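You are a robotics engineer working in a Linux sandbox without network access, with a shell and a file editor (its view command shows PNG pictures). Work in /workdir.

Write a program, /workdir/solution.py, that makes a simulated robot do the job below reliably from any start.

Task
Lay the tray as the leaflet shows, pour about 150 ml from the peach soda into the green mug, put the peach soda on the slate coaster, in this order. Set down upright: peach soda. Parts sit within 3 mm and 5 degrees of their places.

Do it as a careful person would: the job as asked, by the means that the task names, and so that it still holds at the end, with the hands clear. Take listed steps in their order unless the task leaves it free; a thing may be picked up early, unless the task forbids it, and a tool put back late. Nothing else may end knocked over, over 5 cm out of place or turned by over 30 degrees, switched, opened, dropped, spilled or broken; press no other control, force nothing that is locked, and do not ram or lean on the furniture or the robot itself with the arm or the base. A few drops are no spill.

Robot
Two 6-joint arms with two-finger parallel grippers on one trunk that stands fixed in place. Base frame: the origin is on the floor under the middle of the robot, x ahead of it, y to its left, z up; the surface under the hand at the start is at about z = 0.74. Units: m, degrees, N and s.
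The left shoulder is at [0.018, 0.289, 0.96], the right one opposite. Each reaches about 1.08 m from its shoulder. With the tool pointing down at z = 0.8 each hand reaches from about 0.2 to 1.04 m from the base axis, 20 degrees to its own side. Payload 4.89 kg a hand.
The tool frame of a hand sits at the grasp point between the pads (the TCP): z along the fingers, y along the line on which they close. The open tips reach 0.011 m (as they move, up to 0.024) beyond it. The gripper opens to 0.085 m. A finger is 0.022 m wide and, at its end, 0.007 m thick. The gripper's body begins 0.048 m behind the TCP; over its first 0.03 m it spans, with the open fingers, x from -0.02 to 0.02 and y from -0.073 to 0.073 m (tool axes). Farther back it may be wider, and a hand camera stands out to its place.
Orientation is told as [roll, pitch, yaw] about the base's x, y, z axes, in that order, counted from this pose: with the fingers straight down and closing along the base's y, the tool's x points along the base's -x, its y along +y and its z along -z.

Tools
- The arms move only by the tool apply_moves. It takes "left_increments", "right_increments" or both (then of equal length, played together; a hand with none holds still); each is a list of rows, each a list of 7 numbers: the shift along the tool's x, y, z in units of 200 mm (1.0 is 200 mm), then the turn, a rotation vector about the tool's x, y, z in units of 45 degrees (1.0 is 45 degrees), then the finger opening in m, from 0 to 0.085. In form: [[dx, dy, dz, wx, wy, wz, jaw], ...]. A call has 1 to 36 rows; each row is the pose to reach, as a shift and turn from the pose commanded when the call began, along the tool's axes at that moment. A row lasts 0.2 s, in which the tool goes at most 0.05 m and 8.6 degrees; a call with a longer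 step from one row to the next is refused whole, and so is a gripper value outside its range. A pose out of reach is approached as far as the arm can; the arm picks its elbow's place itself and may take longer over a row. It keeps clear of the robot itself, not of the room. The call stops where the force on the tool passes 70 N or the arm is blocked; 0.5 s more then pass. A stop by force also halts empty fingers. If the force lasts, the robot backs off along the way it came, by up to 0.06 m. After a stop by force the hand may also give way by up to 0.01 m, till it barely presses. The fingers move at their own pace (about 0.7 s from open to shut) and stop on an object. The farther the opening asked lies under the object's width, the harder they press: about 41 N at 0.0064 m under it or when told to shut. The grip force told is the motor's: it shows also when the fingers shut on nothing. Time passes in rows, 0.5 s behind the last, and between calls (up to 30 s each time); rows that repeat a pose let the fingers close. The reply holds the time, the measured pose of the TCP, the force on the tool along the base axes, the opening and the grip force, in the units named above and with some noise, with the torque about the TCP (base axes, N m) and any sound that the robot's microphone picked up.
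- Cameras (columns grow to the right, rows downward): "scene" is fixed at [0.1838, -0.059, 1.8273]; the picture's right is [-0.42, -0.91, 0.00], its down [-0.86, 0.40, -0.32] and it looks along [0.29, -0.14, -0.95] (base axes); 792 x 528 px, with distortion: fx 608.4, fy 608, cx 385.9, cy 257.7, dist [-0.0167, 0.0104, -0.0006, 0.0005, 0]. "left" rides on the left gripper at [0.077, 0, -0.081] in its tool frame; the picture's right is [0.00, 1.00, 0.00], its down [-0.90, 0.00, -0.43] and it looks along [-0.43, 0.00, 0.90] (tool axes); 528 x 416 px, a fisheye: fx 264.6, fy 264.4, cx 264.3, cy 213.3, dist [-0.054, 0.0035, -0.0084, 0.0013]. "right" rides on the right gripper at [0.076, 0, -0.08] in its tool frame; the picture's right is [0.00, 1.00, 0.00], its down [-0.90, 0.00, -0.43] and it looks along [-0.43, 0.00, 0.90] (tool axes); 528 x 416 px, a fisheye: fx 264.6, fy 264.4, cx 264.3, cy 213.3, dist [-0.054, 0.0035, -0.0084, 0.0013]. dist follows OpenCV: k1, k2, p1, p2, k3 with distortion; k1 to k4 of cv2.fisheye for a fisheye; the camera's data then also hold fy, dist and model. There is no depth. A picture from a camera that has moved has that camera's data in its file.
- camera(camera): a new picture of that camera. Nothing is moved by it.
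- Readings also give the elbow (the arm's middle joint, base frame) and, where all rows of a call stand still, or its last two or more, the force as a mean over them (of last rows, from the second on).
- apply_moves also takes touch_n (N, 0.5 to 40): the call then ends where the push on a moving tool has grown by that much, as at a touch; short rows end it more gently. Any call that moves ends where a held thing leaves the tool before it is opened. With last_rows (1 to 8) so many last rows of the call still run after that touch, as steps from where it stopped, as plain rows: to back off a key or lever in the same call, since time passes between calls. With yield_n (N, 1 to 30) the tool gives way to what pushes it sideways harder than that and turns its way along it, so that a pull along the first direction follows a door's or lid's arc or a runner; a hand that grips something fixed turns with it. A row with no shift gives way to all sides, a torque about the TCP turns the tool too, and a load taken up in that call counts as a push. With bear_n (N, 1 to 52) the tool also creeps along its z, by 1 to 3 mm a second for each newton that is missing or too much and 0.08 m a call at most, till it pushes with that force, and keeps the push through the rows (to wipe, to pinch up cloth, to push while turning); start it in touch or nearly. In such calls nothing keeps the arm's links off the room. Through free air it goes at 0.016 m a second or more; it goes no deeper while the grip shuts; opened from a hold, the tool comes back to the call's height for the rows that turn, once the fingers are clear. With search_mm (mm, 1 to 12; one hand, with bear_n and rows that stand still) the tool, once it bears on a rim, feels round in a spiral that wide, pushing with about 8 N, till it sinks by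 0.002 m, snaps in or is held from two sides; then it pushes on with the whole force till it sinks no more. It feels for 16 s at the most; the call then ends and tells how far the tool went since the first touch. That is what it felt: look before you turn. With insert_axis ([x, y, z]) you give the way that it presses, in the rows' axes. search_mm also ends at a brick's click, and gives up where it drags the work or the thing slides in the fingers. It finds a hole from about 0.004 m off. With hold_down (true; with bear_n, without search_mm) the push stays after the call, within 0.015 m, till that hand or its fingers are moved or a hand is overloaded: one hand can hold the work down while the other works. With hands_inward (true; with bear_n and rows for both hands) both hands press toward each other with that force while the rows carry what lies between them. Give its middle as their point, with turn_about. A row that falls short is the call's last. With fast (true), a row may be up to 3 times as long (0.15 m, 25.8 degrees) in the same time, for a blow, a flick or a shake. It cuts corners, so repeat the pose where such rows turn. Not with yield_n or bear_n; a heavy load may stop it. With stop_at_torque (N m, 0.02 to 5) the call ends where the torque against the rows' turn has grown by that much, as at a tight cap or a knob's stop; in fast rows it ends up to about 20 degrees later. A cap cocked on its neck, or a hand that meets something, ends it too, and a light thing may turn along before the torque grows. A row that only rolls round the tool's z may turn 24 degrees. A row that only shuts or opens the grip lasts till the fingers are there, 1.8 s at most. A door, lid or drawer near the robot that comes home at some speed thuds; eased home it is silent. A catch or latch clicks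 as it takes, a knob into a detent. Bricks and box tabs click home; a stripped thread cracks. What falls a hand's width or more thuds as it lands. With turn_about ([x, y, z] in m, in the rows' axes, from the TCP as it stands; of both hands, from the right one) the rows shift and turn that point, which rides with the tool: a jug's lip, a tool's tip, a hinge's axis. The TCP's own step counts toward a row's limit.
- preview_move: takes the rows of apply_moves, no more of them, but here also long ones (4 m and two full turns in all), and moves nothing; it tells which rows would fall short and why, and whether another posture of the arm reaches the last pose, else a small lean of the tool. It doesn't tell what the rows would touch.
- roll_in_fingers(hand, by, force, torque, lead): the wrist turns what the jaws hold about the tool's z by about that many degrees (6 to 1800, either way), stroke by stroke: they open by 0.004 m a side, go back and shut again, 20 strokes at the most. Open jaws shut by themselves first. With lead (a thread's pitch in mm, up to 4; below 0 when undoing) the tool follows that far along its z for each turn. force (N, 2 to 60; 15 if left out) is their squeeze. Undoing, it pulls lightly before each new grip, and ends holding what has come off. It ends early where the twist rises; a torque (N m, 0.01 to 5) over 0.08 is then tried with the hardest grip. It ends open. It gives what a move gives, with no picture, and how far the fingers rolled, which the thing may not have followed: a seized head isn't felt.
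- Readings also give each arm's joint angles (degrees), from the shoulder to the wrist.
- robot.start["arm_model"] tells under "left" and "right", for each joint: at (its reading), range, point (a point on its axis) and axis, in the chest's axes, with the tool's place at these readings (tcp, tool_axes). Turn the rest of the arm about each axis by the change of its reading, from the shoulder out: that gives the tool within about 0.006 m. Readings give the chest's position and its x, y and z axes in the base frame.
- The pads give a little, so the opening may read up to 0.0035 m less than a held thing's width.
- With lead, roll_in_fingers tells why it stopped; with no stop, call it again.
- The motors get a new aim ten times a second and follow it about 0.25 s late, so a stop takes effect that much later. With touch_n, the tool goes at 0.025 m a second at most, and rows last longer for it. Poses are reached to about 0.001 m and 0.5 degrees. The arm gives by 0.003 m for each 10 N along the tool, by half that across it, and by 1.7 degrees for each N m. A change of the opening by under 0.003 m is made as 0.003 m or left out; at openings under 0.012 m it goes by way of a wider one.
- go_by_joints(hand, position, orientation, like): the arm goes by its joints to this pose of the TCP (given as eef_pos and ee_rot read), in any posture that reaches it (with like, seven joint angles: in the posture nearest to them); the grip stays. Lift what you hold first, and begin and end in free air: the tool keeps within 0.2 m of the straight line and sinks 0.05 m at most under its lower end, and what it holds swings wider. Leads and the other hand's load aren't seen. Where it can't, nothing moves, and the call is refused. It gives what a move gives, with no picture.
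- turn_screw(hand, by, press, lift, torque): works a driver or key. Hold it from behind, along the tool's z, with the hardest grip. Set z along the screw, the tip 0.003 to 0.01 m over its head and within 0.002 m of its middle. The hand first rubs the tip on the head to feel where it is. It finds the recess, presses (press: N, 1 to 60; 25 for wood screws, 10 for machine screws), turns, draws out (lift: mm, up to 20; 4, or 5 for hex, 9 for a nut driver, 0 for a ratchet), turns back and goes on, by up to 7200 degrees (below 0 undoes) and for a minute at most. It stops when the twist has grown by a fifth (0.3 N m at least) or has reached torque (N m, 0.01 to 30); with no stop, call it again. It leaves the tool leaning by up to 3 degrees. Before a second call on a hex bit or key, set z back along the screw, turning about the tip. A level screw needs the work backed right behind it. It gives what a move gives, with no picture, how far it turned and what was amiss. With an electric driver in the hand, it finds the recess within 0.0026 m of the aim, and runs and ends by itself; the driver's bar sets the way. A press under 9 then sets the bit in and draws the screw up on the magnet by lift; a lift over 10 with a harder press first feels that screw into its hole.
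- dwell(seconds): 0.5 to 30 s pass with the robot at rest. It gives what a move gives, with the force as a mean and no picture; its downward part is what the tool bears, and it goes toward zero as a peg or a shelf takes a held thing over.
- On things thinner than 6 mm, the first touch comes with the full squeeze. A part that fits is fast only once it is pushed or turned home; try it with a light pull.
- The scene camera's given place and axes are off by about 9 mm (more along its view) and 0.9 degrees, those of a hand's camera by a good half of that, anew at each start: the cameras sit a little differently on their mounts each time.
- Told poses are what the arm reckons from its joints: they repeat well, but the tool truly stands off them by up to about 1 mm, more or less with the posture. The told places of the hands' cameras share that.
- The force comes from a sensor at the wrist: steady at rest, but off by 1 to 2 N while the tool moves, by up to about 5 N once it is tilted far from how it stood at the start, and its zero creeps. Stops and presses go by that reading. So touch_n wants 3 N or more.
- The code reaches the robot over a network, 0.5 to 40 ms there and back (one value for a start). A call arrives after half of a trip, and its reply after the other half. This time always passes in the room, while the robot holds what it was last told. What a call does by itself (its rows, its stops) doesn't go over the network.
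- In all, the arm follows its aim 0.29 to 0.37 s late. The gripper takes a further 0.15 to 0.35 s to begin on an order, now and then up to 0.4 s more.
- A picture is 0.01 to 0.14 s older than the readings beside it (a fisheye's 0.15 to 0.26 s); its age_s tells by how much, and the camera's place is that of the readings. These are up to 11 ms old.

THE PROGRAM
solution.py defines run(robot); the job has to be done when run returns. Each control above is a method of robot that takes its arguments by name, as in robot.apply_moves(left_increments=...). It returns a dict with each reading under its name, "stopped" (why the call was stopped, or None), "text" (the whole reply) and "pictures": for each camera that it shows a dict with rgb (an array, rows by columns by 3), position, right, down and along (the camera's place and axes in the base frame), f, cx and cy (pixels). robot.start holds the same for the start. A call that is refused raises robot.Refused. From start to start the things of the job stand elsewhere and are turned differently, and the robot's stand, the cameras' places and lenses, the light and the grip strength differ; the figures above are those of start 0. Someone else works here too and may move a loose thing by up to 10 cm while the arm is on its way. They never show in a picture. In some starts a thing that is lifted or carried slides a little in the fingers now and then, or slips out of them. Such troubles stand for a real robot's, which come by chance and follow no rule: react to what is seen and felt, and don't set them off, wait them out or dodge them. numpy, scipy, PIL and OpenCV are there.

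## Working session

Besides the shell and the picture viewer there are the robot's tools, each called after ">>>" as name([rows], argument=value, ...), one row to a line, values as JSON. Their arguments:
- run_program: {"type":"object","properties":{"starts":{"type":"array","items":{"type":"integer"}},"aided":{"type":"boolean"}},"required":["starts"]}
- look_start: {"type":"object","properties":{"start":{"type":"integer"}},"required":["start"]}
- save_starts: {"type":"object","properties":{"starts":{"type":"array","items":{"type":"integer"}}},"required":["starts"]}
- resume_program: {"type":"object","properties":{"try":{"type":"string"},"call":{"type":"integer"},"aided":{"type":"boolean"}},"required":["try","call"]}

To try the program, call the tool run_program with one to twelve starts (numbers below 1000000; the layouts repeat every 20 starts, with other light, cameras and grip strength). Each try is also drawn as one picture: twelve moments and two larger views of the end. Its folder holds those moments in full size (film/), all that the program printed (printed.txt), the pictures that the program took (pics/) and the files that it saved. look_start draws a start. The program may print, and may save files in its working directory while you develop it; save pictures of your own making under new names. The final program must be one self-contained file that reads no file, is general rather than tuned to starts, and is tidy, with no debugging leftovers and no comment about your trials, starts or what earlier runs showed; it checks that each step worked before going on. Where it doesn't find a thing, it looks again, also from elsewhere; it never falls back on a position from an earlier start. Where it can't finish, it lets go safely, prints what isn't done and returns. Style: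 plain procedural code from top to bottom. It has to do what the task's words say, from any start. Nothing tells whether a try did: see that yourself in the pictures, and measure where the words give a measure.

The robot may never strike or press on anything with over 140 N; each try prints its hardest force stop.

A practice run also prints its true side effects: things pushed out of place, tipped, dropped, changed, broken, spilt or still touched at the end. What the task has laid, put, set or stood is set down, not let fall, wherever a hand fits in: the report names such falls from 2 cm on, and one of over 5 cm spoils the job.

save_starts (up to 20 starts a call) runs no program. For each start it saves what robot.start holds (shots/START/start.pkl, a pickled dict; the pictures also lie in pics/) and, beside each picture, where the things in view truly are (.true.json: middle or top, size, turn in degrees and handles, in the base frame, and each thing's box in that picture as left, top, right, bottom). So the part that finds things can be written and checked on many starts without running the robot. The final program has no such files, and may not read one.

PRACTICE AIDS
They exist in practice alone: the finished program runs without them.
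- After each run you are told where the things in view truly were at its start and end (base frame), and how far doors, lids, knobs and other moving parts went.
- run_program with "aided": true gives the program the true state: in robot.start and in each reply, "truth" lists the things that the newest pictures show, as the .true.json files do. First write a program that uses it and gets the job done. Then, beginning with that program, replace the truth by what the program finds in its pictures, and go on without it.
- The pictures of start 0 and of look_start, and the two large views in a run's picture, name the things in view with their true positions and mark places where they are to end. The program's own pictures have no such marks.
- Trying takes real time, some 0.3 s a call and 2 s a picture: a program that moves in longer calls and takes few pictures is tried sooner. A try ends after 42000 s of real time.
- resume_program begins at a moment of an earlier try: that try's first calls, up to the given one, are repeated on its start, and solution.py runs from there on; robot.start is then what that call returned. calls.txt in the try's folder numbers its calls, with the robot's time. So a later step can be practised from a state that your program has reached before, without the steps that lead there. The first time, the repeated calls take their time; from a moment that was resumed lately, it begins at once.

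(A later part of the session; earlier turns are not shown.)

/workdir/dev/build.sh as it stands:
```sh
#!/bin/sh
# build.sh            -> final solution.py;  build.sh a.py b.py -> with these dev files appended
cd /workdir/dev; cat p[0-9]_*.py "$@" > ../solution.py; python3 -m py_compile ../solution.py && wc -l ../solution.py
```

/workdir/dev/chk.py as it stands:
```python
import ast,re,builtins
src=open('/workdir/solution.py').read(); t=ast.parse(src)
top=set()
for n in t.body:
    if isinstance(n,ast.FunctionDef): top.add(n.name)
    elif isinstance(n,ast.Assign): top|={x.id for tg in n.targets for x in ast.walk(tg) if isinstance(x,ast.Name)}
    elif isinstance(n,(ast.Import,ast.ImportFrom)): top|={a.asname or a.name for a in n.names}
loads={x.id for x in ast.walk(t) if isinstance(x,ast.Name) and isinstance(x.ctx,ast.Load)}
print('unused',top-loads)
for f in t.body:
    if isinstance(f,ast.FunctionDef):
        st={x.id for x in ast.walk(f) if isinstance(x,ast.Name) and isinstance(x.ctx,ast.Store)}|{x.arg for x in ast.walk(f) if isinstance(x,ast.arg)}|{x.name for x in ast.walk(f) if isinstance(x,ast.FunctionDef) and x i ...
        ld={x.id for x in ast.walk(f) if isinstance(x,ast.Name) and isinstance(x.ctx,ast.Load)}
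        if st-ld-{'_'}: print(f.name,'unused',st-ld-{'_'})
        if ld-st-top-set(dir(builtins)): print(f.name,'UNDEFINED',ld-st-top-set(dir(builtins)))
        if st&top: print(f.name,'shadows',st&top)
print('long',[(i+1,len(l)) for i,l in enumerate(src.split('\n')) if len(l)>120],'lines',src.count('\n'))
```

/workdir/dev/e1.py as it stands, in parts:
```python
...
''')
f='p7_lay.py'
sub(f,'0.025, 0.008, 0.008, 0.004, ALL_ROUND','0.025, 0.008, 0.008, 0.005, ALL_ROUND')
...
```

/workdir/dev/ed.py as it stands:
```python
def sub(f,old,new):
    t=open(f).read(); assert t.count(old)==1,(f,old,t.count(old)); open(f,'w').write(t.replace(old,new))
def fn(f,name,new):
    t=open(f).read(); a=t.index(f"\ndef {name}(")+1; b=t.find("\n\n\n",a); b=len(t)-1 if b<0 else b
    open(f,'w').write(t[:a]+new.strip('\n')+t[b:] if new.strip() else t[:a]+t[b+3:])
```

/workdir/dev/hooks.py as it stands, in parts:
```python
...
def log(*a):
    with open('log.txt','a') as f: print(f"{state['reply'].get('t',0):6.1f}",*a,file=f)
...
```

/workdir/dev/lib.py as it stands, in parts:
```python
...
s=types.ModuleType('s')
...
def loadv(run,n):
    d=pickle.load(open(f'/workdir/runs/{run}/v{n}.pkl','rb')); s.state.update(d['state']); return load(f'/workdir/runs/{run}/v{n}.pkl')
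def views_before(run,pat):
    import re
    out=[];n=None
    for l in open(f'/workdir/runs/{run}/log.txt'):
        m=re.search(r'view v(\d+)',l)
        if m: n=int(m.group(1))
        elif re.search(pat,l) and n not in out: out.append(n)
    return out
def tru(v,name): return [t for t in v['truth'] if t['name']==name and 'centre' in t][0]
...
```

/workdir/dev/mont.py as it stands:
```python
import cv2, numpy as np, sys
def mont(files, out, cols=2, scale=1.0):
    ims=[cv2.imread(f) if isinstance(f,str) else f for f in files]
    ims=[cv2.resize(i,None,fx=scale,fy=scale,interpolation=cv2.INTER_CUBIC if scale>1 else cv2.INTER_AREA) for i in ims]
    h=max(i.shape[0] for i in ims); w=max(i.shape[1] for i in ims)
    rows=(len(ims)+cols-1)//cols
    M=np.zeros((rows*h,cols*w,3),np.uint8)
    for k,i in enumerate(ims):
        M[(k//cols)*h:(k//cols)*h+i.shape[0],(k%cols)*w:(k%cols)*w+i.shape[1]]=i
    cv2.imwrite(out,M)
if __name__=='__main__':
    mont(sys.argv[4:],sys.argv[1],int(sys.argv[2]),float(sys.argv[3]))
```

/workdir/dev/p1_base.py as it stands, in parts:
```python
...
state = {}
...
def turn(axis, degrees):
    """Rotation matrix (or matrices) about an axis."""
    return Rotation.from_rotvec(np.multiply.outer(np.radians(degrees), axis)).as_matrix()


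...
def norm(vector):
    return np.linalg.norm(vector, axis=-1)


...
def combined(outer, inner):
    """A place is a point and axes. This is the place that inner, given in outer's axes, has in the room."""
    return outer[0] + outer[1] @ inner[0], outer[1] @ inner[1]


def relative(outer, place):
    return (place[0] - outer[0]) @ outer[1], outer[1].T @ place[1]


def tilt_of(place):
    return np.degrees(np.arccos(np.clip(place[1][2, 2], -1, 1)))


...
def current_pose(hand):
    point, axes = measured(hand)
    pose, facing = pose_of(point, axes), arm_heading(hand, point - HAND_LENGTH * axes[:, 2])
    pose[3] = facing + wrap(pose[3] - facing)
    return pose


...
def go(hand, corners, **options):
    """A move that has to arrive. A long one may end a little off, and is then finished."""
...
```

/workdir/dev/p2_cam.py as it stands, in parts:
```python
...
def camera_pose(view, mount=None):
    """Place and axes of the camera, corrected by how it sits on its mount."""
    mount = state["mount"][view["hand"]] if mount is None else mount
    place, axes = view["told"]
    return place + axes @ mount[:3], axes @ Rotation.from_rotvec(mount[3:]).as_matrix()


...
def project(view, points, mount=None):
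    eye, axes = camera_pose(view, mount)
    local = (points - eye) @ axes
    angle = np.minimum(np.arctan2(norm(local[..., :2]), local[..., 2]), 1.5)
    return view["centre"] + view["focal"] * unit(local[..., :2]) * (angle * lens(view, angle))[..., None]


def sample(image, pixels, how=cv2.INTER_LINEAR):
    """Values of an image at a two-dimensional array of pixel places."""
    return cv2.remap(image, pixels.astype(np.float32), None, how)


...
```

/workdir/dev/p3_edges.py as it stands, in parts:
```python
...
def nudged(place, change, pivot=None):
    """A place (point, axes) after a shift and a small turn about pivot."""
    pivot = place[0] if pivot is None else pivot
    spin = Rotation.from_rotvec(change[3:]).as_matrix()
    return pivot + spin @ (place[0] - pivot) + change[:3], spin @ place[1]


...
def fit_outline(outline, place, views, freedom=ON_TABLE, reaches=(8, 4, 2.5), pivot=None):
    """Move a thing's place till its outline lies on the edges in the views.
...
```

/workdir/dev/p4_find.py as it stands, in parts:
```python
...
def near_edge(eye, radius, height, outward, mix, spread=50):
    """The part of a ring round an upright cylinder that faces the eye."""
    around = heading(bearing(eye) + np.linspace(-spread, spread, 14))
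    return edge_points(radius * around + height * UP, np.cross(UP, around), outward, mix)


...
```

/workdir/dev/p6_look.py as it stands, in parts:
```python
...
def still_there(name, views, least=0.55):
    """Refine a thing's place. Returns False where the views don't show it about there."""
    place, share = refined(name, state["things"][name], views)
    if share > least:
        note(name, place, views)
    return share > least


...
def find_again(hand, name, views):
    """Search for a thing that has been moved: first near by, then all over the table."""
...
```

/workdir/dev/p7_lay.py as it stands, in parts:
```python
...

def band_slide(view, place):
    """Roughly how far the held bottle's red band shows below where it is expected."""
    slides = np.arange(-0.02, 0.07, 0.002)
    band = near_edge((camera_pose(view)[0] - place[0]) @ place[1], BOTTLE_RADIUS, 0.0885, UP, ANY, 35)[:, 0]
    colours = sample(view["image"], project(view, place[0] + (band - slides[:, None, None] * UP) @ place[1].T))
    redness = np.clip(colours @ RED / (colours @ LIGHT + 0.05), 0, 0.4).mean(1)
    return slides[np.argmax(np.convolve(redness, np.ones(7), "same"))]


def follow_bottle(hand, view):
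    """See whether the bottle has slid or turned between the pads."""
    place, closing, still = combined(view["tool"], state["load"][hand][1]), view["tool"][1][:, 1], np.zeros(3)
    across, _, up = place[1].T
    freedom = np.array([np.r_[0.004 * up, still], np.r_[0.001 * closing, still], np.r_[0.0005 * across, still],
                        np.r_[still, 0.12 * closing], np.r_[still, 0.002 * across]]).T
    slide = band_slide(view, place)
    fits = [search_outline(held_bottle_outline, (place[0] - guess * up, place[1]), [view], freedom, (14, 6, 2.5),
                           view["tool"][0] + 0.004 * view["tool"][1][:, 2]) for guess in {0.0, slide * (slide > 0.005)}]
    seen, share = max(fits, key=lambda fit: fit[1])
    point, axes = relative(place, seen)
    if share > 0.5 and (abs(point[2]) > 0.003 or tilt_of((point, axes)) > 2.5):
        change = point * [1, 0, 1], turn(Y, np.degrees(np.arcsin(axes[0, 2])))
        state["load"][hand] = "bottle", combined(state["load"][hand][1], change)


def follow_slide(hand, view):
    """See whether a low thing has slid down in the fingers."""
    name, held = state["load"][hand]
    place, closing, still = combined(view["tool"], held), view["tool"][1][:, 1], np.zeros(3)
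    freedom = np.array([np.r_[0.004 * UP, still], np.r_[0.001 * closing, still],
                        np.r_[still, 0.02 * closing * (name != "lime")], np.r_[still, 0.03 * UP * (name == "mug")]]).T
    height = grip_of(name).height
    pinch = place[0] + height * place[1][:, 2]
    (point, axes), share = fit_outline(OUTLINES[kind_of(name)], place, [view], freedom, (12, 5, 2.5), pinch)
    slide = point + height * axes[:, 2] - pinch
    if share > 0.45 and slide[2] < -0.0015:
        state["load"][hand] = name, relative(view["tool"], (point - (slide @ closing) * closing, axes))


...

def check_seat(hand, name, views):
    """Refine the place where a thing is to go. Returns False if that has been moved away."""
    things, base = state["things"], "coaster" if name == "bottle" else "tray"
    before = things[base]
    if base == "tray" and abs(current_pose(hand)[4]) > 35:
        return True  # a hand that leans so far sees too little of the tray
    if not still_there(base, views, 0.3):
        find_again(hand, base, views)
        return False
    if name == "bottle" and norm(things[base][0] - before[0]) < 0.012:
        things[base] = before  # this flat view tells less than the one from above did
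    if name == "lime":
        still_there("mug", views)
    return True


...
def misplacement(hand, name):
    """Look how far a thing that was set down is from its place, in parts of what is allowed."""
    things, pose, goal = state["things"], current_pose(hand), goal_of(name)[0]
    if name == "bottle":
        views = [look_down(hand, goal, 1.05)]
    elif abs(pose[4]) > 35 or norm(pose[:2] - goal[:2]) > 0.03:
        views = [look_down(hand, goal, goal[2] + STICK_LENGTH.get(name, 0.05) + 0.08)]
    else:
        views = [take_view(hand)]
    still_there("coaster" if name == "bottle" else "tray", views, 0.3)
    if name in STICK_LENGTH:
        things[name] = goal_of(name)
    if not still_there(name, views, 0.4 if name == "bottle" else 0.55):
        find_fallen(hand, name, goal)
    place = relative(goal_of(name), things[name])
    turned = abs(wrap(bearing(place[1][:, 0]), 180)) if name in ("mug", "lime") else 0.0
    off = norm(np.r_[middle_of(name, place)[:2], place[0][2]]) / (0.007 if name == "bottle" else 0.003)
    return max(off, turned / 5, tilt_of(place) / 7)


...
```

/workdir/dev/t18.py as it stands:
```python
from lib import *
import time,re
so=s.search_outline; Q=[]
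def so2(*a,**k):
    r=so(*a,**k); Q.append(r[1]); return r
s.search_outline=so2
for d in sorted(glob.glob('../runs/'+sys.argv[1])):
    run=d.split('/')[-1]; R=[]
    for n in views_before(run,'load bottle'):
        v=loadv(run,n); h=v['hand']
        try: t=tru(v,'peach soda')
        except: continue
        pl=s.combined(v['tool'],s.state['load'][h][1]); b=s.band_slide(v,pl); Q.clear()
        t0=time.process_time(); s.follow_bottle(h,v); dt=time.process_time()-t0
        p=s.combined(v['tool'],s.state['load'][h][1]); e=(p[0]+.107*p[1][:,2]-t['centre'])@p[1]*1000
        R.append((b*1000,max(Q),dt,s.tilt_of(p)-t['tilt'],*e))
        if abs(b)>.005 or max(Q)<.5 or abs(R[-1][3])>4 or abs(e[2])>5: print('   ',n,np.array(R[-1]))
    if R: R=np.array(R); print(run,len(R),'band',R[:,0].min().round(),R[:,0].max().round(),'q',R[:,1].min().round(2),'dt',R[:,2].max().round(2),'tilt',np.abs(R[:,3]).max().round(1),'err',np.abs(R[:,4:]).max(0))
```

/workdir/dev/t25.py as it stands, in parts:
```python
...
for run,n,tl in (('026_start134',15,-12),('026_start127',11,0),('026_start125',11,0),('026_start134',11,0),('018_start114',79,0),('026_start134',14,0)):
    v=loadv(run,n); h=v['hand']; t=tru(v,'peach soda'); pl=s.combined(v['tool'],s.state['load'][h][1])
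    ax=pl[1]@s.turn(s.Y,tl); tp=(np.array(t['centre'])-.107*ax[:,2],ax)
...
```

```bash
cd /workdir/dev; python3 - <<'EOF'
from ed import *
fn('p7_lay.py','follow_bottle','''def follow_bottle(hand, view):
    """See whether the bottle has slid or turned between the pads."""
    place, closing, still = combined(view["tool"], state["load"][hand][1]), view["tool"][1][:, 1], np.zeros(3)
    (across, _, up), pivot = place[1].T, view["tool"][0] + 0.004 * view["tool"][1][:, 2]
    freedom = np.array([np.r_[0.004 * up, still], np.r_[0.001 * closing, still], np.r_[0.0005 * across, still],
                        np.r_[still, 0.12 * closing], np.r_[still, 0.002 * across]]).T
    seen, share = place, 0.0
    for angle in np.radians([0, -7, 7, -14, 14, -21, 21]):
        if share < 0.68:
            point, axes = nudged(place, np.r_[still, angle * closing], pivot)
            guess = point - band_slide(view, (point, axes)) * axes[:, 2], axes
            trial = fit_outline(held_bottle_outline, guess, [view], freedom, (14, 6, 2.5), pivot)
            seen, share = trial if trial[1] > share + 0.05 else (seen, share)
    point, axes = relative(place, seen)
    if share > 0.45 and (abs(point[2]) > 0.003 or tilt_of((point, axes)) > 2.5):
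        change = point * [1, 0, 1], turn(Y, np.degrees(np.arcsin(axes[0, 2])))
        state["load"][hand] = "bottle", combined(state["load"][hand][1], change)
''')
fn('p7_lay.py','check_seat','''def base_is_there(base, views):
    """Refine the tray's place, or see that the coaster, which the bottle partly hides, has not been moved."""
    things = state["things"]
    before, there = things[base], still_there(base, views, 0.3)
    if base == "coaster" and norm(things[base][0] - before[0]) < 0.012:
        things[base] = before
    return there


def check_seat(hand, name, views):
    """Refine the place where a thing is to go. Returns False if that has been moved away."""
    base = "coaster" if name == "bottle" else "tray"
    if base == "tray" and abs(current_pose(hand)[4]) > 35:
        return True  # a hand that leans so far sees too little of the tray
    if not base_is_there(base, views):
        find_again(hand, base, views)
        return False
    if name == "lime":
        still_there("mug", views)
    return True
''')
sub('p7_lay.py','''    still_there("coaster" if name == "bottle" else "tray", views, 0.3)''','''    base_is_there("coaster" if name == "bottle" else "tray", views)''')
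EOF
sed -i 's/so=s.search_outline/so=s.fit_outline/; s/^s.search_outline=so2/s.fit_outline=so2/' t18.py
OMP_NUM_THREADS=1 python3 t18.py '0[12][67]*' > /tmp/o1 & OMP_NUM_THREADS=1 python3 t18.py '018*' > /tmp/o2; wait; cat /tmp/o1 /tmp/o2 | cut -c1-100
```

```text
016_start69 22 band -0.0 2.0 q 0.67 dt 0.17 tilt 0.5 err [1.73 0.93 1.02]
016_start70 20 band -0.0 -0.0 q 0.65 dt 0.21 tilt 2.9 err [2.03 0.78 1.7 ]
016_start71 21 band -0.0 2.0 q 0.57 dt 0.21 tilt 2.6 err [2.5  0.84 1.81]
016_start72 23 band -0.0 -0.0 q 0.69 dt 0.02 tilt 3.2 err [1.46 1.1  1.23]
016_start73 22 band -0.0 -0.0 q 0.69 dt 0.12 tilt 3.1 err [0.79 1.73 1.23]
    91 [ 8.    0.72  0.02 -1.8   1.36 -1.02  0.03]
016_start74 21 band -0.0 8.0 q 0.56 dt 0.18 tilt 1.8 err [1.98 1.17 0.74]
    49 [-0.    0.63  0.21  4.28 -0.26  0.06 -2.25]
016_start75 21 band -0.0 -0.0 q 0.63 dt 0.21 tilt 4.3 err [1.35 0.75 2.25]
016_start76 22 band -0.0 -0.0 q 0.61 dt 0.2 tilt 3.3 err [1.63 0.77 1.82]
016_start77 19 band -0.0 -0.0 q 0.63 dt 0.19 tilt 0.5 err [2.74 0.62 0.54]
016_start88 24 band -0.0 2.0 q 0.56 dt 0.2 tilt 3.9 err [2.72 0.84 1.53]
017_start100 26 band -0.0 -0.0 q 0.65 dt 0.2 tilt 0.7 err [2.18 0.81 0.88]
017_start101 27 band -0.0 -0.0 q 0.58 dt 0.18 tilt 0.6 err [1.34 0.87 0.59]
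017_start102 26 band -0.0 4.0 q 0.69 dt 0.16 tilt 2.6 err [2.79 0.96 2.63]
017_start103 23 band -0.0 -0.0 q 0.63 dt 0.18 tilt 0.6 err [1.57 0.77 0.96]
017_start104 25 band -0.0 -0.0 q 0.61 dt 0.21 tilt 0.6 err [2.37 0.43 1.06]
017_start105 23 band -0.0 2.0 q 0.63 dt 0.2 tilt 3.0 err [2.87 0.73 1.22]
017_start106 27 band -0.0 2.0 q 0.57 dt 0.19 tilt 3.3 err [1.52 1.88 1.41]
    106 [2.   0.53 0.17 6.02 0.44 0.88 5.38]
    107 [ 8.    0.6   0.17  4.39  3.97 -0.25  0.28]
017_start107 27 band -0.0 8.0 q 0.53 dt 0.2 tilt 6.0 err [3.97 1.01 5.38]
    79 [-0.    0.58  0.18  4.39 -0.21  1.73 -2.39]
017_start108 25 band -0.0 -0.0 q 0.57 dt 0.2 tilt 4.4 err [1.65 1.73 2.39]
017_start109 23 band -0.0 2.0 q 0.65 dt 0.21 tilt 3.6 err [0.63 1.23 2.64]
    11 [22.    0.8   0.02  0.32 -1.28 -0.11  0.6 ]
026_start124 4 band -0.0 22.0 q 0.7 dt 0.02 tilt 2.7 err [2.28 0.43 2.98]
    11 [22.    0.64  0.18  0.13 -2.2  -0.29  0.45]
026_start125 5 band -0.0 22.0 q 0.64 dt 0.18 tilt 0.3 err [2.2  0.41 0.81]
    11 [30.    0.7   0.02  1.09 -2.04  0.21  0.11]
026_start127 4 band -0.0 30.0 q 0.7 dt 0.02 tilt 1.1 err [2.18 0.5  0.69]
    11 [18.    0.91  0.01  0.46 -2.05  0.28 -1.13]
026_start128 2 band -0.0 18.0 q 0.73 dt 0.02 tilt 0.5 err [2.05 0.28 1.42]
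    11 [24.    0.78  0.02  0.72 -1.92 -0.42  0.05]
    15 [38.    0.53  0.21 -0.75 -0.23 -0.13 51.95]
026_start134 3 band -0.0 38.0 q 0.53 dt 0.21 tilt 0.7 err [ 1.92  0.42 51.95]
018_start111 3 band -0.0 -0.0 q 0.65 dt 0.17 tilt 2.2 err [1.47 0.36 1.91]
018_start112 3 band -0.0 -0.0 q 0.62 dt 0.19 tilt 0.3 err [1.6  0.69 1.45]
018_start113 3 band 2.0 2.0 q 0.65 dt 0.19 tilt 0.7 err [0.81 1.01 2.59]
    74 [20.    0.68  0.17  2.59 -2.09 -0.37  4.21]
    75 [22.    0.8   0.02  0.55 -2.01 -0.42  0.91]
    78 [30.    0.75  0.06 -0.24  1.31  0.03  1.66]
    79 [30.    0.75  0.05 -1.09  0.52  0.09  1.17]
    80 [28.    0.72  0.03 -1.69  0.52 -0.36  1.24]
    81 [28.    0.77  0.02 -1.85  0.7  -0.01  1.3 ]
018_start114 6 band 20.0 30.0 q 0.68 dt 0.17 tilt 2.6 err [2.09 0.42 4.21]
018_start115 3 band 2.0 4.0 q 0.61 dt 0.21 tilt 1.0 err [1.01 0.38 2.91]
    87 [-0.    0.59  0.19  4.48 -0.13 -1.28 -2.47]
018_start117 3 band -0.0 -0.0 q 0.59 dt 0.19 tilt 4.5 err [1.55 1.28 2.47]
018_start118 3 band -0.0 -0.0 q 0.61 dt 0.18 tilt 0.4 err [2.02 0.34 1.09]
018_start119 3 band -0.0 -0.0 q 0.65 dt 0.18 tilt 0.6 err [2.07 0.81 1.35]
```

```bash
cd /workdir/dev; cat > t26.py <<'EOF'
from lib import *
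np.set_printoptions(precision=2,linewidth=250)
v=loadv('026_start134',15); h=v['hand']; pl=s.combined(v['tool'],s.state['load'][h][1]); c=v['tool'][1][:,1]; pv=v['tool'][0]+.004*v['tool'][1][:,2]
for a in (0,-7,7,-14,14,-21,21):
    p=s.nudged(pl,np.r_[0,0,0,np.radians(a)*c],pv)
    slides = np.arange(-0.02, 0.07, 0.002)
    band = s.near_edge((s.camera_pose(v)[0] - p[0]) @ p[1], s.BOTTLE_RADIUS, 0.0885, s.UP, s.ANY, 35)[:, 0]
    col = s.sample(v["image"], s.project(v, p[0] + (band - slides[:, None, None] * s.UP) @ p[1].T))
    r = np.clip(col @ s.RED / (col @ s.LIGHT + 0.05), 0, 0.4).mean(1)
    print(a,round(s.band_slide(v,p),3),''.join(str(int(x*22)) for x in r))
fo=s.fit_outline
def f2(*a,**k):
    r=fo(*a,**k); q=s.relative(pl,r[0]); print(round(r[1],2),(q[0]+.088*q[1][:,2]-[0,0,.088])*1000,round(np.degrees(q[1][0,2]),1)); return r
s.fit_outline=f2; s.follow_bottle(h,v)
EOF
OMP_NUM_THREADS=1 python3 t26.py
```

```text
0 0.038 7740000000210100000000000088758870000000000000
-7 0.034 7000000011010000000000008874488800000000000000
7 0.04 8775000000002101000000000002886787100000000000
-14 0.032 0000000101000000000000088744888000000000000000
14 0.044 4877500000000021010000000000028775860000000000
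-21 0.03 0000010100000000000006887448883000000000000000
21 -0.014 3887751000000000010010000000000138756630000000
0.3 [  4.1   -0.74 -34.55] -6.5
0.33 [  3.74  -0.71 -34.42] -6.7
0.3 [  4.21  -0.76 -34.6 ] -6.4
0.33 [  3.51  -0.68 -34.34] -6.9
0.3 [  1.76   0.41 -36.84] -2.3
0.3 [  3.92  -1.15 -33.57] -8.2
0.53 [ 3.14 -0.08 18.37] 11.9
```

```bash
cd /workdir/dev; cat > t27.py <<'EOF'
# follow_bottle variants on recorded views; the prior is spoilt at random as by a slide
from lib import *
import time,inspect
src=open('p7_lay.py').read(); a=src.index('def band_slide'); b=src.index('def follow_slide'); src=src[a:b]
V=[]
for d in sorted(glob.glob('../runs/0[12][678]*')):
    run=d.split('/')[-1]
    if not os.path.exists(d+'/log.txt'): continue
    ns=views_before(run,'load bottle')
    for n in (ns if len(ns)<8 else ns[:3]+ns[6::7]+ns[-1:]):
        v=loadv(run,n)
        try: t=tru(v,'peach soda')
        except: continue
        del v['d']; V.append((run,n,v,t,dict(s.state['mount']),s.state['load'][v['hand']]))
print(len(V))
for reps in eval(sys.argv[1]):
    c=src
    for o,w in reps: assert o in c,o; c=c.replace(o,w)
    exec(c,s.__dict__); R=[]; rng=np.random.default_rng(0); t0=time.process_time()
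    for run,n,v,t,m,l in V:
        h=v['hand']; s.state['mount']=m; row=[]
        for spoil in (0,1):
            held=l[1]
            if spoil:
                held=s.nudged(held,np.r_[rng.uniform(0,.025)*held[1][:,2],np.radians(rng.uniform(-14,14))*s.Y],.004*s.UP)
            s.state['load']={h:('bottle',held)}; s.follow_bottle(h,v)
            p=s.combined(v['tool'],s.state['load'][h][1]); e=(p[0]+.107*p[1][:,2]-t['centre'])@p[1]*1000
            row+=[s.tilt_of(p)-t['tilt'],e[0],e[2]]
        R.append(row)
    R=np.abs(R); print(reps,round((time.process_time()-t0)/len(V)/2,2),'\n  rms',np.sqrt((R**2).mean(0)),'98%',np.percentile(R,98,0),'max',R.max(0),[V[k][:2] for k in np.argsort(-R[:,2])[:2]])
EOF
sed -i 's/np.arange(-0.02, 0.07, 0.002)/np.arange(-0.01, 0.07, 0.002)/' p7_lay.py
OMP_NUM_THREADS=1 python3 t27.py "[[],[('(14, 6, 2.5)','(9, 5, 2.5)')]]" > /tmp/o1 & OMP_NUM_THREADS=1 python3 t27.py "[[('(14, 6, 2.5)','(6, 4, 2.5)')],[('(14, 6, 2.5)','(6, 4, 2.5)'),('[0, -7, 7, -14, 14, -21, 21]','sorted(range(-20,21,4),key=abs)')]]" > /tmp/o2; wait; cat /tmp/o1 /tmp/o2
```

```text
183
[] 0.07 
  rms [1.62 1.47 2.67 3.23 1.88 4.09] 98% [ 4.39  2.96  2.94 10.75  4.86 12.71] max [11.16  3.97 32.91 15.05  7.21 33.63] [('026_start134', 15), ('017_start107', 106)]
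[('(14, 6, 2.5)', '(9, 5, 2.5)')] 0.07 
  rms [1.47 1.49 2.62 3.21 1.9  3.93] 98% [3.92 2.96 2.93 9.93 4.29 8.72] max [11.16  3.99 32.91 13.36  7.21 33.63] [('026_start134', 15), ('017_start107', 106)]
183
[('(14, 6, 2.5)', '(6, 4, 2.5)')] 0.08 
  rms [1.36 1.51 2.62 3.58 1.92 4.1 ] 98% [ 3.27  2.96  2.73 11.58  4.61 11.3 ] max [11.16  3.98 32.91 15.04  7.21 33.63] [('026_start134', 15), ('018_start114', 74)]
[('(14, 6, 2.5)', '(6, 4, 2.5)'), ('[0, -7, 7, -14, 14, -21, 21]', 'sorted(range(-20,21,4),key=abs)')] 0.11 
  rms [1.4  1.5  2.61 3.3  1.93 3.62] 98% [3.52 2.96 2.6  9.53 4.64 8.1 ] max [11.16  3.98 32.91 12.46  7.21 33.63] [('026_start134', 15), ('026_start124', 16)]
```

```bash
cd /workdir/dev; python3 - <<'EOF'
from ed import *
fn('p7_lay.py','follow_bottle','''def follow_bottle(hand, view):
    """See whether the bottle has slid or turned between the pads."""
    place, closing, still = combined(view["tool"], state["load"][hand][1]), view["tool"][1][:, 1], np.zeros(3)
    (across, _, up), pivot = place[1].T, view["tool"][0] + 0.004 * view["tool"][1][:, 2]
    drift = 0.0005 + 0.1 * max(band_slide(view, place) - 0.004, 0.0)
    freedom = np.array([np.r_[0.004 * up, still], np.r_[0.001 * closing, still], np.r_[drift * across, still],
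                        np.r_[still, 0.12 * closing], np.r_[still, 0.002 * across]]).T
    seen, share = place, 0.0
    for angle in np.radians(sorted(range(-20, 21, 5), key=abs)):
        point, axes = nudged(place, np.r_[still, angle * closing], pivot)
        guess = point - band_slide(view, (point, axes)) * up, axes
        trial = fit_outline(held_bottle_outline, guess, [view], freedom, (8, 4, 2.5), pivot)
        seen, share = trial if trial[1] > share + 0.05 else (seen, share)
        if share > 0.8:
            break
    point, axes = relative(place, seen)
    if share > 0.4 and (abs(point[2]) > 0.003 or tilt_of((point, axes)) > 2.5):
        change = point * [1, 0, 1], turn(Y, np.degrees(np.arcsin(axes[0, 2])))
        state["load"][hand] = "bottle", combined(state["load"][hand][1], change)
''')
EOF
OMP_NUM_THREADS=1 python3 t27.py "[[],[('(8, 4, 2.5)','(5, 2.5)')]]" > /tmp/o1 & OMP_NUM_THREADS=1 python3 t27.py "[[('(point, axes)) * up','(point, axes)) * axes[:,2]')],[('share + 0.05','share + 0.02')]]" > /tmp/o2; wait; cat /tmp/o1 /tmp/o2
```

```text
183
[] 0.17 
  rms [1.18 1.45 0.99 2.97 1.47 2.55] 98% [3.55 2.78 2.73 9.88 3.31 7.53] max [ 4.31  3.23  3.93 14.08  8.88 13.16] [('017_start107', 106), ('018_start114', 78)]
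[('(8, 4, 2.5)', '(5, 2.5)')] 0.12 
  rms [1.04 1.43 0.94 3.74 1.7  6.65] 98% [ 3.12  2.69  2.45 11.45  4.18 20.76] max [ 4.34  3.23  2.98 13.16  7.48 46.66] [('026_start124', 16), ('018_start115', 102)]
183
[('(point, axes)) * up', '(point, axes)) * axes[:,2]')] 0.17 
  rms [1.15 1.44 0.97 2.39 1.04 2.32] 98% [3.3  2.78 2.59 7.01 2.33 4.99] max [ 4.23  3.23  3.93 22.76  5.23 23.67] [('017_start107', 106), ('026_start124', 16)]
[('share + 0.05', 'share + 0.02')] 0.17 
  rms [1.2  1.44 0.98 2.7  1.63 2.39] 98% [3.55 2.78 2.69 7.77 3.79 6.62] max [ 4.31  3.23  3.93 14.08  9.15 13.17] [('017_start107', 106), ('026_start124', 16)]
```

```bash
cd /workdir/dev; sed -i 's/guess = point - band_slide(view, (point, axes)) \* up, axes/guess = point - band_slide(view, (point, axes)) * axes[:, 2], axes/; s/trial if trial\[1\] > share + 0.05 else (seen, share)/trial if trial[1] > share + 0.03 else (seen, share)/' p7_lay.py; ./build.sh; python3 chk.py; mkdir -p bak5; cp p[0-9]_*.py bak5/; ./build.sh hooks.py
```

```text
1827 ../solution.py
unused {'run'}
pads_outline unused {'eye'}
run UNDEFINED {'trouble'}
long [] lines 1827
1897 ../solution.py
```

>>> run_program(starts=[130,131,132,133,154,135,136,137,138,139], aided=true)

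```text
start 130: the program ran to its end; ended at 458 s after 275 calls; force stops 0; side effects: none; picture: runs/028_start130/film.png
truly, at the start (base frame, m): cork saucer middle [0.368, 0.151, 0.748], turned 154.0 degrees; cork saucer middle [0.347, -0.059, 0.748], turned -174.0 degrees; green mug middle [0.387, 0.266, 0.784], turned -2.0 degrees; lime slice middle [0.373, 0.364, 0.78], turned 36.0 degrees; olive pot middle [0.476, -0.429, 0.765], turned 44.0 degrees; olive pot lid middle [0.579, -0.257, 0.756], turned 28.0 degrees; steel straw middle [0.671, 0.245, 0.826], turned -73.0 degrees; stirrer middle [0.643, 0.341, 0.816], turned -73.0 degrees; olive pick middle [0.657, 0.293, 0.792], turned -73.0 degrees; peach soda middle [0.477, -0.317, 0.847], turned -68.0 degrees; slate coaster top [0.619, -0.386, 0.748], turned -69.0 degrees; straw block middle [0.657, 0.293, 0.758], turned -73.0 degrees; garnish dish middle [0.402, 0.385, 0.76], turned -54.0 degrees
truly, at the end (base frame, m): cork saucer middle [0.524, 0.072, 0.757], turned 124.0 degrees; cork saucer middle [0.523, -0.072, 0.757], turned -157.0 degrees; green mug middle [0.525, 0.088, 0.797], turned 89.0 degrees; lime slice middle [0.56, 0.071, 0.841], turned 0.0 degrees; olive pot middle [0.525, -0.071, 0.778], turned 14.0 degrees; olive pot lid middle [0.524, -0.072, 0.811], turned 97.0 degrees; steel straw middle [0.6, 0.13, 0.835], turned -90.0 degrees; stirrer middle [0.601, 0.0, 0.825], turned -45.0 degrees; olive pick middle [0.601, -0.13, 0.801], turned -105.0 degrees; peach soda middle [0.62, -0.387, 0.855], turned -163.0 degrees; slate coaster top [0.619, -0.386, 0.748], turned -69.0 degrees; bottle cap middle [0.364, -0.463, 0.748], turned 174.0 degrees
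About 153 ml are in the mug.
The tray is laid, the soda is poured and the bottle stands on the coaster.

start 131: the program ran to its end; ended at 455 s after 275 calls; force stops 0; side effects: none; picture: runs/028_start131/film.png
truly, at the start (base frame, m): cork saucer middle [0.562, 0.313, 0.748], turned 47.0 degrees; cork saucer middle [0.462, -0.203, 0.748], turned 170.0 degrees; green mug middle [0.866, 0.396, 0.784], turned 60.0 degrees; lime slice middle [0.475, 0.493, 0.78], turned -29.0 degrees; olive pot middle [0.654, -0.227, 0.765], turned -43.0 degrees; olive pot lid middle [0.511, -0.412, 0.756], turned -64.0 degrees; steel straw middle [0.66, 0.3, 0.826], turned -91.0 degrees; stirrer middle [0.662, 0.4, 0.816], turned -91.0 degrees; olive pick middle [0.661, 0.35, 0.792], turned -91.0 degrees; peach soda middle [0.467, 0.07, 0.847], turned -53.0 degrees; slate coaster top [0.691, -0.359, 0.748], turned 162.0 degrees; straw block middle [0.661, 0.35, 0.758], turned -91.0 degrees; garnish dish middle [0.506, 0.476, 0.76], turned -119.0 degrees
truly, at the end (base frame, m): cork saucer middle [0.623, 0.123, 0.757], turned 17.0 degrees; cork saucer middle [0.623, -0.022, 0.757], turned -174.0 degrees; green mug middle [0.624, 0.14, 0.797], turned 91.0 degrees; lime slice middle [0.659, 0.123, 0.841], turned 0.0 degrees; olive pot middle [0.623, -0.022, 0.778], turned -24.0 degrees; olive pot lid middle [0.623, -0.022, 0.811], turned -22.0 degrees; steel straw middle [0.701, 0.179, 0.835], turned -59.0 degrees; stirrer middle [0.701, 0.05, 0.825], turned -180.0 degrees; olive pick middle [0.701, -0.08, 0.801], turned -120.0 degrees; peach soda middle [0.691, -0.357, 0.855], turned -105.0 degrees; slate coaster top [0.691, -0.359,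 0.748], turned 162.0 degrees; garnish dish middle [0.506, 0.476, 0.76], turned -119.0 degrees
About 148 ml are in the mug.
The tray is laid, the soda is poured and the bottle stands on the coaster.

start 132: the program ran to its end; ended at 451 s after 278 calls; force stops 0; side effects: none; picture: runs/028_start132/film.png
truly, at the start (base frame, m): cork saucer middle [0.622, 0.633, 0.748], turned -175.0 degrees; cork saucer middle [0.508, 0.143, 0.748], turned -69.0 degrees; green mug middle [0.668, 0.407, 0.784], turned 138.0 degrees; lime slice middle [0.484, 0.477, 0.78], turned -24.0 degrees; olive pot middle [0.491, -0.096, 0.765], turned 96.0 degrees; olive pot lid middle [0.702, -0.066, 0.756], turned 101.0 degrees; steel straw middle [0.878, 0.391, 0.826], turned -94.0 degrees; stirrer middle [0.886, 0.49, 0.816], turned -94.0 degrees; olive pick middle [0.882, 0.441, 0.792], turned -94.0 degrees; peach soda middle [0.543, -0.282, 0.847], turned 59.0 degrees; slate coaster top [0.704, -0.237, 0.748], turned -56.0 degrees
truly, at the end (base frame, m): cork saucer middle [0.673, 0.222, 0.757], turned -175.0 degrees; cork saucer middle [0.672, 0.078, 0.757], turned -81.0 degrees; green mug middle [0.672, 0.239, 0.797], turned 90.0 degrees; lime slice middle [0.707, 0.221, 0.841], turned 0.0 degrees; olive pot middle [0.673, 0.078, 0.778], turned 95.0 degrees; olive pot lid middle [0.673, 0.078, 0.811], turned 121.0 degrees; steel straw middle [0.751, 0.28, 0.835], turned -90.0 degrees; stirrer middle [0.751, 0.149, 0.825], turned 180.0 degrees; olive pick middle [0.751, 0.02, 0.801], turned -120.0 degrees; peach soda middle [0.706, -0.235, 0.855], turned 70.0 degrees; slate coaster top [0.704, -0.237, 0.748], turned -56.0 degrees; short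 slat middle [0.495, -0.89, 0.765], turned -90.0 degrees; short slat middle [0.555, -0.89, 0.765], turned -90.0 degrees; garnish dish middle [0.517, 0.463, 0.76], turned -114.0 degrees
About 154 ml are in the mug.
The tray is laid, the soda is poured and the bottle stands on the coaster.

start 133: the program ran to its end; ended at 482 s after 300 calls; force stops 0; side effects: none; picture: runs/028_start133/film.png
truly, at the start (base frame, m): cork saucer middle [0.496, 0.312, 0.748], turned 175.0 degrees; cork saucer middle [0.455, -0.048, 0.748], turned -4.0 degrees; green mug middle [0.625, 0.389, 0.784], turned 76.0 degrees; lime slice middle [0.468, 0.423, 0.78], turned 21.0 degrees; olive pot middle [0.593, -0.192, 0.765], turned -171.0 degrees; olive pot lid middle [0.771, -0.246, 0.756], turned -90.0 degrees; steel straw middle [0.745, 0.293, 0.826], turned -87.0 degrees; stirrer middle [0.74, 0.393, 0.816], turned -87.0 degrees; olive pick middle [0.742, 0.343, 0.792], turned -87.0 degrees; peach soda middle [0.546, -0.37, 0.847], turned -175.0 degrees; slate coaster top [0.704, -0.363, 0.748], turned -96.0 degrees
truly, at the end (base frame, m): cork saucer middle [0.622, 0.122, 0.757], turned 115.0 degrees; cork saucer middle [0.623, -0.022, 0.757], turned -4.0 degrees; green mug middle [0.623, 0.139, 0.797], turned 90.0 degrees; lime slice middle [0.657, 0.122, 0.841], turned 0.0 degrees; olive pot middle [0.623, -0.022, 0.778], turned -144.0 degrees; olive pot lid middle [0.623, -0.021, 0.811], turned -86.0 degrees; steel straw middle [0.701, 0.18, 0.835], turned -75.0 degrees; stirrer middle [0.701, 0.051, 0.825], turned 179.0 degrees; olive pick middle [0.701, -0.079, 0.801], turned -121.0 degrees; peach soda middle [0.703, -0.361,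 0.855], turned -152.0 degrees; slate coaster top [0.704, -0.363, 0.748], turned -96.0 degrees
About 151 ml are in the mug.
The tray is laid, the soda is poured and the bottle stands on the coaster.

start 154: the program ran to its end; ended at 412 s after 269 calls; force stops 0; side effects: none; picture: runs/028_start154/film.png
truly, at the start (base frame, m): cork saucer middle [0.473, 0.14, 0.748], turned 52.0 degrees; cork saucer middle [0.477, -0.255, 0.748], turned 17.0 degrees; green mug middle [0.642, 0.314, 0.784], turned 107.0 degrees; lime slice middle [0.437, 0.402, 0.78], turned -1.0 degrees; olive pot middle [0.583, -0.251, 0.765], turned -121.0 degrees; olive pot lid middle [0.775, -0.222, 0.756], turned 139.0 degrees; steel straw middle [0.754, 0.25, 0.826], turned -117.0 degrees; stirrer middle [0.8, 0.34, 0.816], turned -117.0 degrees; olive pick middle [0.777, 0.295, 0.792], turned -117.0 degrees; peach soda middle [0.462, -0.409, 0.847], turned -12.0 degrees; slate coaster top [0.713, -0.381, 0.748], turned 101.0 degrees; garnish dish middle [0.473, 0.402, 0.76], turned -91.0 degrees; straw block middle [0.777, 0.295, 0.758], turned -117.0 degrees
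truly, at the end (base frame, m): cork saucer middle [0.624, 0.072, 0.757], turned 37.0 degrees; cork saucer middle [0.623, -0.072, 0.757], turned 17.0 degrees; green mug middle [0.624, 0.089, 0.797], turned 91.0 degrees; lime slice middle [0.659, 0.072, 0.841], turned 0.0 degrees; olive pot middle [0.624, -0.071, 0.778], turned -107.0 degrees; olive pot lid middle [0.624, -0.071, 0.811], turned 143.0 degrees; steel straw middle [0.701, 0.13, 0.835], turned -135.0 degrees; stirrer middle [0.701, 0.0, 0.825], turned 180.0 degrees; olive pick middle [0.701, -0.13, 0.801], turned -150.0 degrees; peach soda middle [0.714, -0.38, 0.855], turned -75.0 degrees; slate coaster top [0.713, -0.381, 0.748], turned 101.0 degrees; bottle cap middle [0.465, -0.494, 0.748], turned 163.0 degrees
About 144 ml are in the mug.
The tray is laid, the soda is poured and the bottle stands on the coaster.

start 135: the program ran to its end; ended at 479 s after 290 calls; force stops 0; side effects: none; picture: runs/028_start135/film.png
truly, at the start (base frame, m): cork saucer middle [0.561, 0.116, 0.748], turned 70.0 degrees; cork saucer middle [0.573, -0.213, 0.748], turned -1.0 degrees; green mug middle [0.693, 0.273, 0.784], turned 151.0 degrees; lime slice middle [0.52, 0.354, 0.78], turned -9.0 degrees; olive pot middle [0.546, -0.368, 0.765], turned 10.0 degrees; olive pot lid middle [0.839, -0.222, 0.756], turned -149.0 degrees; steel straw middle [0.857, 0.214, 0.826], turned -59.0 degrees; stirrer middle [0.805, 0.3, 0.816], turned -59.0 degrees; olive pick middle [0.831, 0.257, 0.792], turned -59.0 degrees; peach soda middle [0.775, -0.458, 0.847], turned -81.0 degrees; slate coaster top [0.688, -0.279, 0.748], turned -93.0 degrees; garnish dish middle [0.555, 0.348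, 0.76], turned -99.0 degrees; slate coaster middle [0.688, -0.279, 0.744], turned -93.0 degrees
truly, at the end (base frame, m): cork saucer middle [0.723, 0.073, 0.757], turned 70.0 degrees; cork saucer middle [0.724, -0.072, 0.757], turned -1.0 degrees; green mug middle [0.724, 0.089, 0.797], turned 91.0 degrees; lime slice middle [0.758, 0.072, 0.841], turned 0.0 degrees; olive pot middle [0.725, -0.071, 0.778], turned 50.0 degrees; olive pot lid middle [0.725, -0.071, 0.811], turned -82.0 degrees; steel straw middle [0.801, 0.13, 0.835], turned -75.0 degrees; stirrer middle [0.801, 0.0, 0.825], turned -45.0 degrees; olive pick middle [0.801, -0.13, 0.801], turned -90.0 degrees; peach soda middle [0.689, -0.279, 0.855], turned -61.0 degrees; slate coaster top [0.688, -0.279, 0.748], turned -93.0 degrees
About 151 ml are in the mug.
The tray is laid, the soda is poured and the bottle stands on the coaster.

start 136: the program ran to its end; ended at 468 s after 276 calls; force stops 0; side effects: none; picture: runs/028_start136/film.png
truly, at the start (base frame, m): cork saucer middle [0.743, 0.361, 0.748], turned -4.0 degrees; cork saucer middle [0.509, 0.089, 0.748], turned -167.0 degrees; green mug middle [0.71, 0.545, 0.784], turned -135.0 degrees; lime slice middle [0.468, 0.455, 0.78], turned -10.0 degrees; olive pot middle [0.647, -0.187, 0.765], turned 144.0 degrees; olive pot lid middle [0.746, -0.166, 0.756], turned 71.0 degrees; steel straw middle [0.849, 0.365, 0.826], turned -105.0 degrees; stirrer middle [0.875, 0.461, 0.816], turned -105.0 degrees; olive pick middle [0.862, 0.413, 0.792], turned -105.0 degrees; peach soda middle [0.635, -0.333, 0.847], turned -170.0 degrees; slate coaster top [0.84, -0.301, 0.748], turned -87.0 degrees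; garnish dish middle [0.503, 0.448, 0.76], turned -100.0 degrees
truly, at the end (base frame, m): cork saucer middle [0.672, 0.173, 0.757], turned -35.0 degrees; cork saucer middle [0.673, 0.028, 0.757], turned -171.0 degrees; green mug middle [0.672, 0.189, 0.797], turned 90.0 degrees; lime slice middle [0.707, 0.173, 0.841], turned 0.0 degrees; olive pot middle [0.673, 0.028, 0.778], turned 144.0 degrees; olive pot lid middle [0.674, 0.027, 0.811], turned 71.0 degrees; steel straw middle [0.751, 0.23, 0.835], turned -105.0 degrees; stirrer middle [0.751, 0.1, 0.825], turned 177.0 degrees; olive pick middle [0.751, -0.03, 0.801], turned -134.0 degrees; peach soda middle [0.84, -0.301, 0.855], turned -160.0 degrees; slate coaster top [0.84, -0.301, 0.748], turned -87.0 degrees; short slat middle [0.495, -0.94, 0.765], turned -90.0 degrees; garnish dish middle [0.503, 0.448, 0.76], turned -100.0 degrees
About 156 ml are in the mug.
The tray is laid, the soda is poured and the bottle stands on the coaster.

start 137: the program ran to its end; ended at 492 s after 293 calls; force stops 0; side effects: none; picture: runs/028_start137/film.png
truly, at the start (base frame, m): cork saucer middle [0.729, 0.447, 0.748], turned 86.0 degrees; cork saucer middle [0.518, -0.159, 0.748], turned 135.0 degrees; green mug middle [0.555, 0.332, 0.784], turned 98.0 degrees; lime slice middle [0.491, 0.473, 0.78], turned 15.0 degrees; olive pot middle [0.522, 0.011, 0.765], turned -83.0 degrees; olive pot lid middle [0.846, -0.24, 0.756], turned -6.0 degrees; steel straw middle [0.852, 0.284, 0.826], turned -78.0 degrees; stirrer middle [0.831, 0.381, 0.816], turned -78.0 degrees; olive pick middle [0.841, 0.332, 0.792], turned -78.0 degrees; peach soda middle [0.711, -0.184,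 0.847], turned 114.0 degrees; slate coaster top [0.692, -0.333, 0.748], turned -86.0 degrees; bottle cap middle [0.521, -0.365, 0.748], turned 170.0 degrees; slate coaster middle [0.692, -0.333, 0.744], turned -86.0 degrees; drinks tray middle [0.69, 0.1, 0.76], turned -90.0 degrees
truly, at the end (base frame, m): cork saucer middle [0.674, 0.171, 0.757], turned 42.0 degrees; cork saucer middle [0.673, 0.028, 0.757], turned 149.0 degrees; green mug middle [0.674, 0.189, 0.797], turned 90.0 degrees; lime slice middle [0.709, 0.171, 0.841], turned 0.0 degrees; olive pot middle [0.673, 0.028, 0.778], turned -85.0 degrees; olive pot lid middle [0.673, 0.027, 0.811], turned 8.0 degrees; steel straw middle [0.751, 0.229, 0.835], turned -75.0 degrees; stirrer middle [0.751, 0.1, 0.825], turned -28.0 degrees; olive pick middle [0.751, -0.031, 0.801], turned -92.0 degrees; peach soda middle [0.693, -0.332, 0.855], turned 105.0 degrees; slate coaster top [0.692, -0.333, 0.748], turned -86.0 degrees; short slat middle [0.495, -0.94, 0.765], turned -90.0 degrees; garnish dish middle [0.525, 0.482, 0.76], turned -75.0 degrees
About 149 ml are in the mug.
The tray is laid, the soda is poured and the bottle stands on the coaster.

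start 138: the program ran to its end; ended at 463 s after 300 calls; force stops 0; side effects: none; picture: runs/028_start138/film.png
truly, at the start (base frame, m): cork saucer middle [0.47, 0.184, 0.748], turned -139.0 degrees; cork saucer middle [0.468, -0.099, 0.748], turned -115.0 degrees; green mug middle [0.651, 0.237, 0.784], turned 100.0 degrees; lime slice middle [0.44, 0.38, 0.78], turned -10.0 degrees; olive pot middle [0.52, -0.261, 0.765], turned 139.0 degrees; olive pot lid middle [0.752, -0.289, 0.756], turned -133.0 degrees; steel straw middle [0.844, 0.238, 0.826], turned -79.0 degrees; stirrer middle [0.826, 0.336, 0.816], turned -79.0 degrees; olive pick middle [0.835, 0.287, 0.792], turned -79.0 degrees; peach soda middle [0.547, -0.392, 0.847], turned 88.0 degrees; slate coaster top [0.679, -0.414, 0.748], turned -100.0 degrees; garnish dish middle [0.475, 0.374, 0.76], turned -100.0 degrees; slate coaster middle [0.679, -0.414, 0.744], turned -100.0 degrees; drinks tray middle [0.64, 0.0, 0.76], turned -90.0 degrees
truly, at the end (base frame, m): cork saucer middle [0.623, 0.071, 0.757], turned -154.0 degrees; cork saucer middle [0.623, -0.073, 0.757], turned -115.0 degrees; green mug middle [0.622, 0.089, 0.797], turned 90.0 degrees; lime slice middle [0.657, 0.071, 0.841], turned 0.0 degrees; olive pot middle [0.622, -0.073, 0.778], turned 151.0 degrees; olive pot lid middle [0.622, -0.073, 0.811], turned -119.0 degrees; steel straw middle [0.701, 0.13, 0.835], turned -90.0 degrees; stirrer middle [0.701, 0.0, 0.825], turned -45.0 degrees; olive pick middle [0.7, -0.13, 0.801], turned -105.0 degrees; peach soda middle [0.678, -0.414, 0.855], turned 98.0 degrees; slate coaster top [0.679, -0.414, 0.748], turned -100.0 degrees; bottle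 cap middle [0.443, -0.483, 0.748], turned 180.0 degrees
About 149 ml are in the mug.
The tray is laid, the soda is poured and the bottle stands on the coaster.

start 139: the program ran to its end; ended at 468 s after 277 calls; force stops 0; side effects: none; picture: runs/028_start139/film.png
truly, at the start (base frame, m): cork saucer middle [0.532, 0.249, 0.748], turned -64.0 degrees; cork saucer middle [0.626, -0.181, 0.748], turned -91.0 degrees; green mug middle [0.67, 0.346, 0.784], turned -2.0 degrees; lime slice middle [0.509, 0.448, 0.78], turned 4.0 degrees; olive pot middle [0.483, -0.068, 0.765], turned -74.0 degrees; olive pot lid middle [0.753, -0.122, 0.756], turned -112.0 degrees; steel straw middle [0.837, 0.379, 0.826], turned -88.0 degrees; stirrer middle [0.834, 0.479, 0.816], turned -88.0 degrees; olive pick middle [0.836, 0.429, 0.792], turned -88.0 degrees; peach soda middle [0.477, -0.263, 0.847], turned -98.0 degrees; slate coaster top [0.818, -0.286, 0.748], turned -148.0 degrees; drinks tray middle [0.69, 0.1, 0.76], turned -90.0 degrees
truly, at the end (base frame, m): cork saucer middle [0.673, 0.172, 0.757], turned -94.0 degrees; cork saucer middle [0.672, 0.029, 0.757], turned -4.0 degrees; green mug middle [0.672, 0.19, 0.797], turned 90.0 degrees; lime slice middle [0.707, 0.172, 0.841], turned 0.0 degrees; olive pot middle [0.672, 0.028, 0.778], turned -74.0 degrees; olive pot lid middle [0.672, 0.028, 0.811], turned -153.0 degrees; steel straw middle [0.751, 0.229, 0.835], turned -76.0 degrees; stirrer middle [0.75, 0.1, 0.825], turned 180.0 degrees; olive pick middle [0.751, -0.03, 0.801], turned -120.0 degrees; peach soda middle [0.819, -0.286, 0.855], turned -170.0 degrees; slate coaster top [0.818, -0.286, 0.748], turned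 -148.0 degrees; short slat middle [0.495, -0.94, 0.765], turned -90.0 degrees
About 149 ml are in the mug.
The tray is laid, the soda is poured and the bottle stands on the coaster.
```

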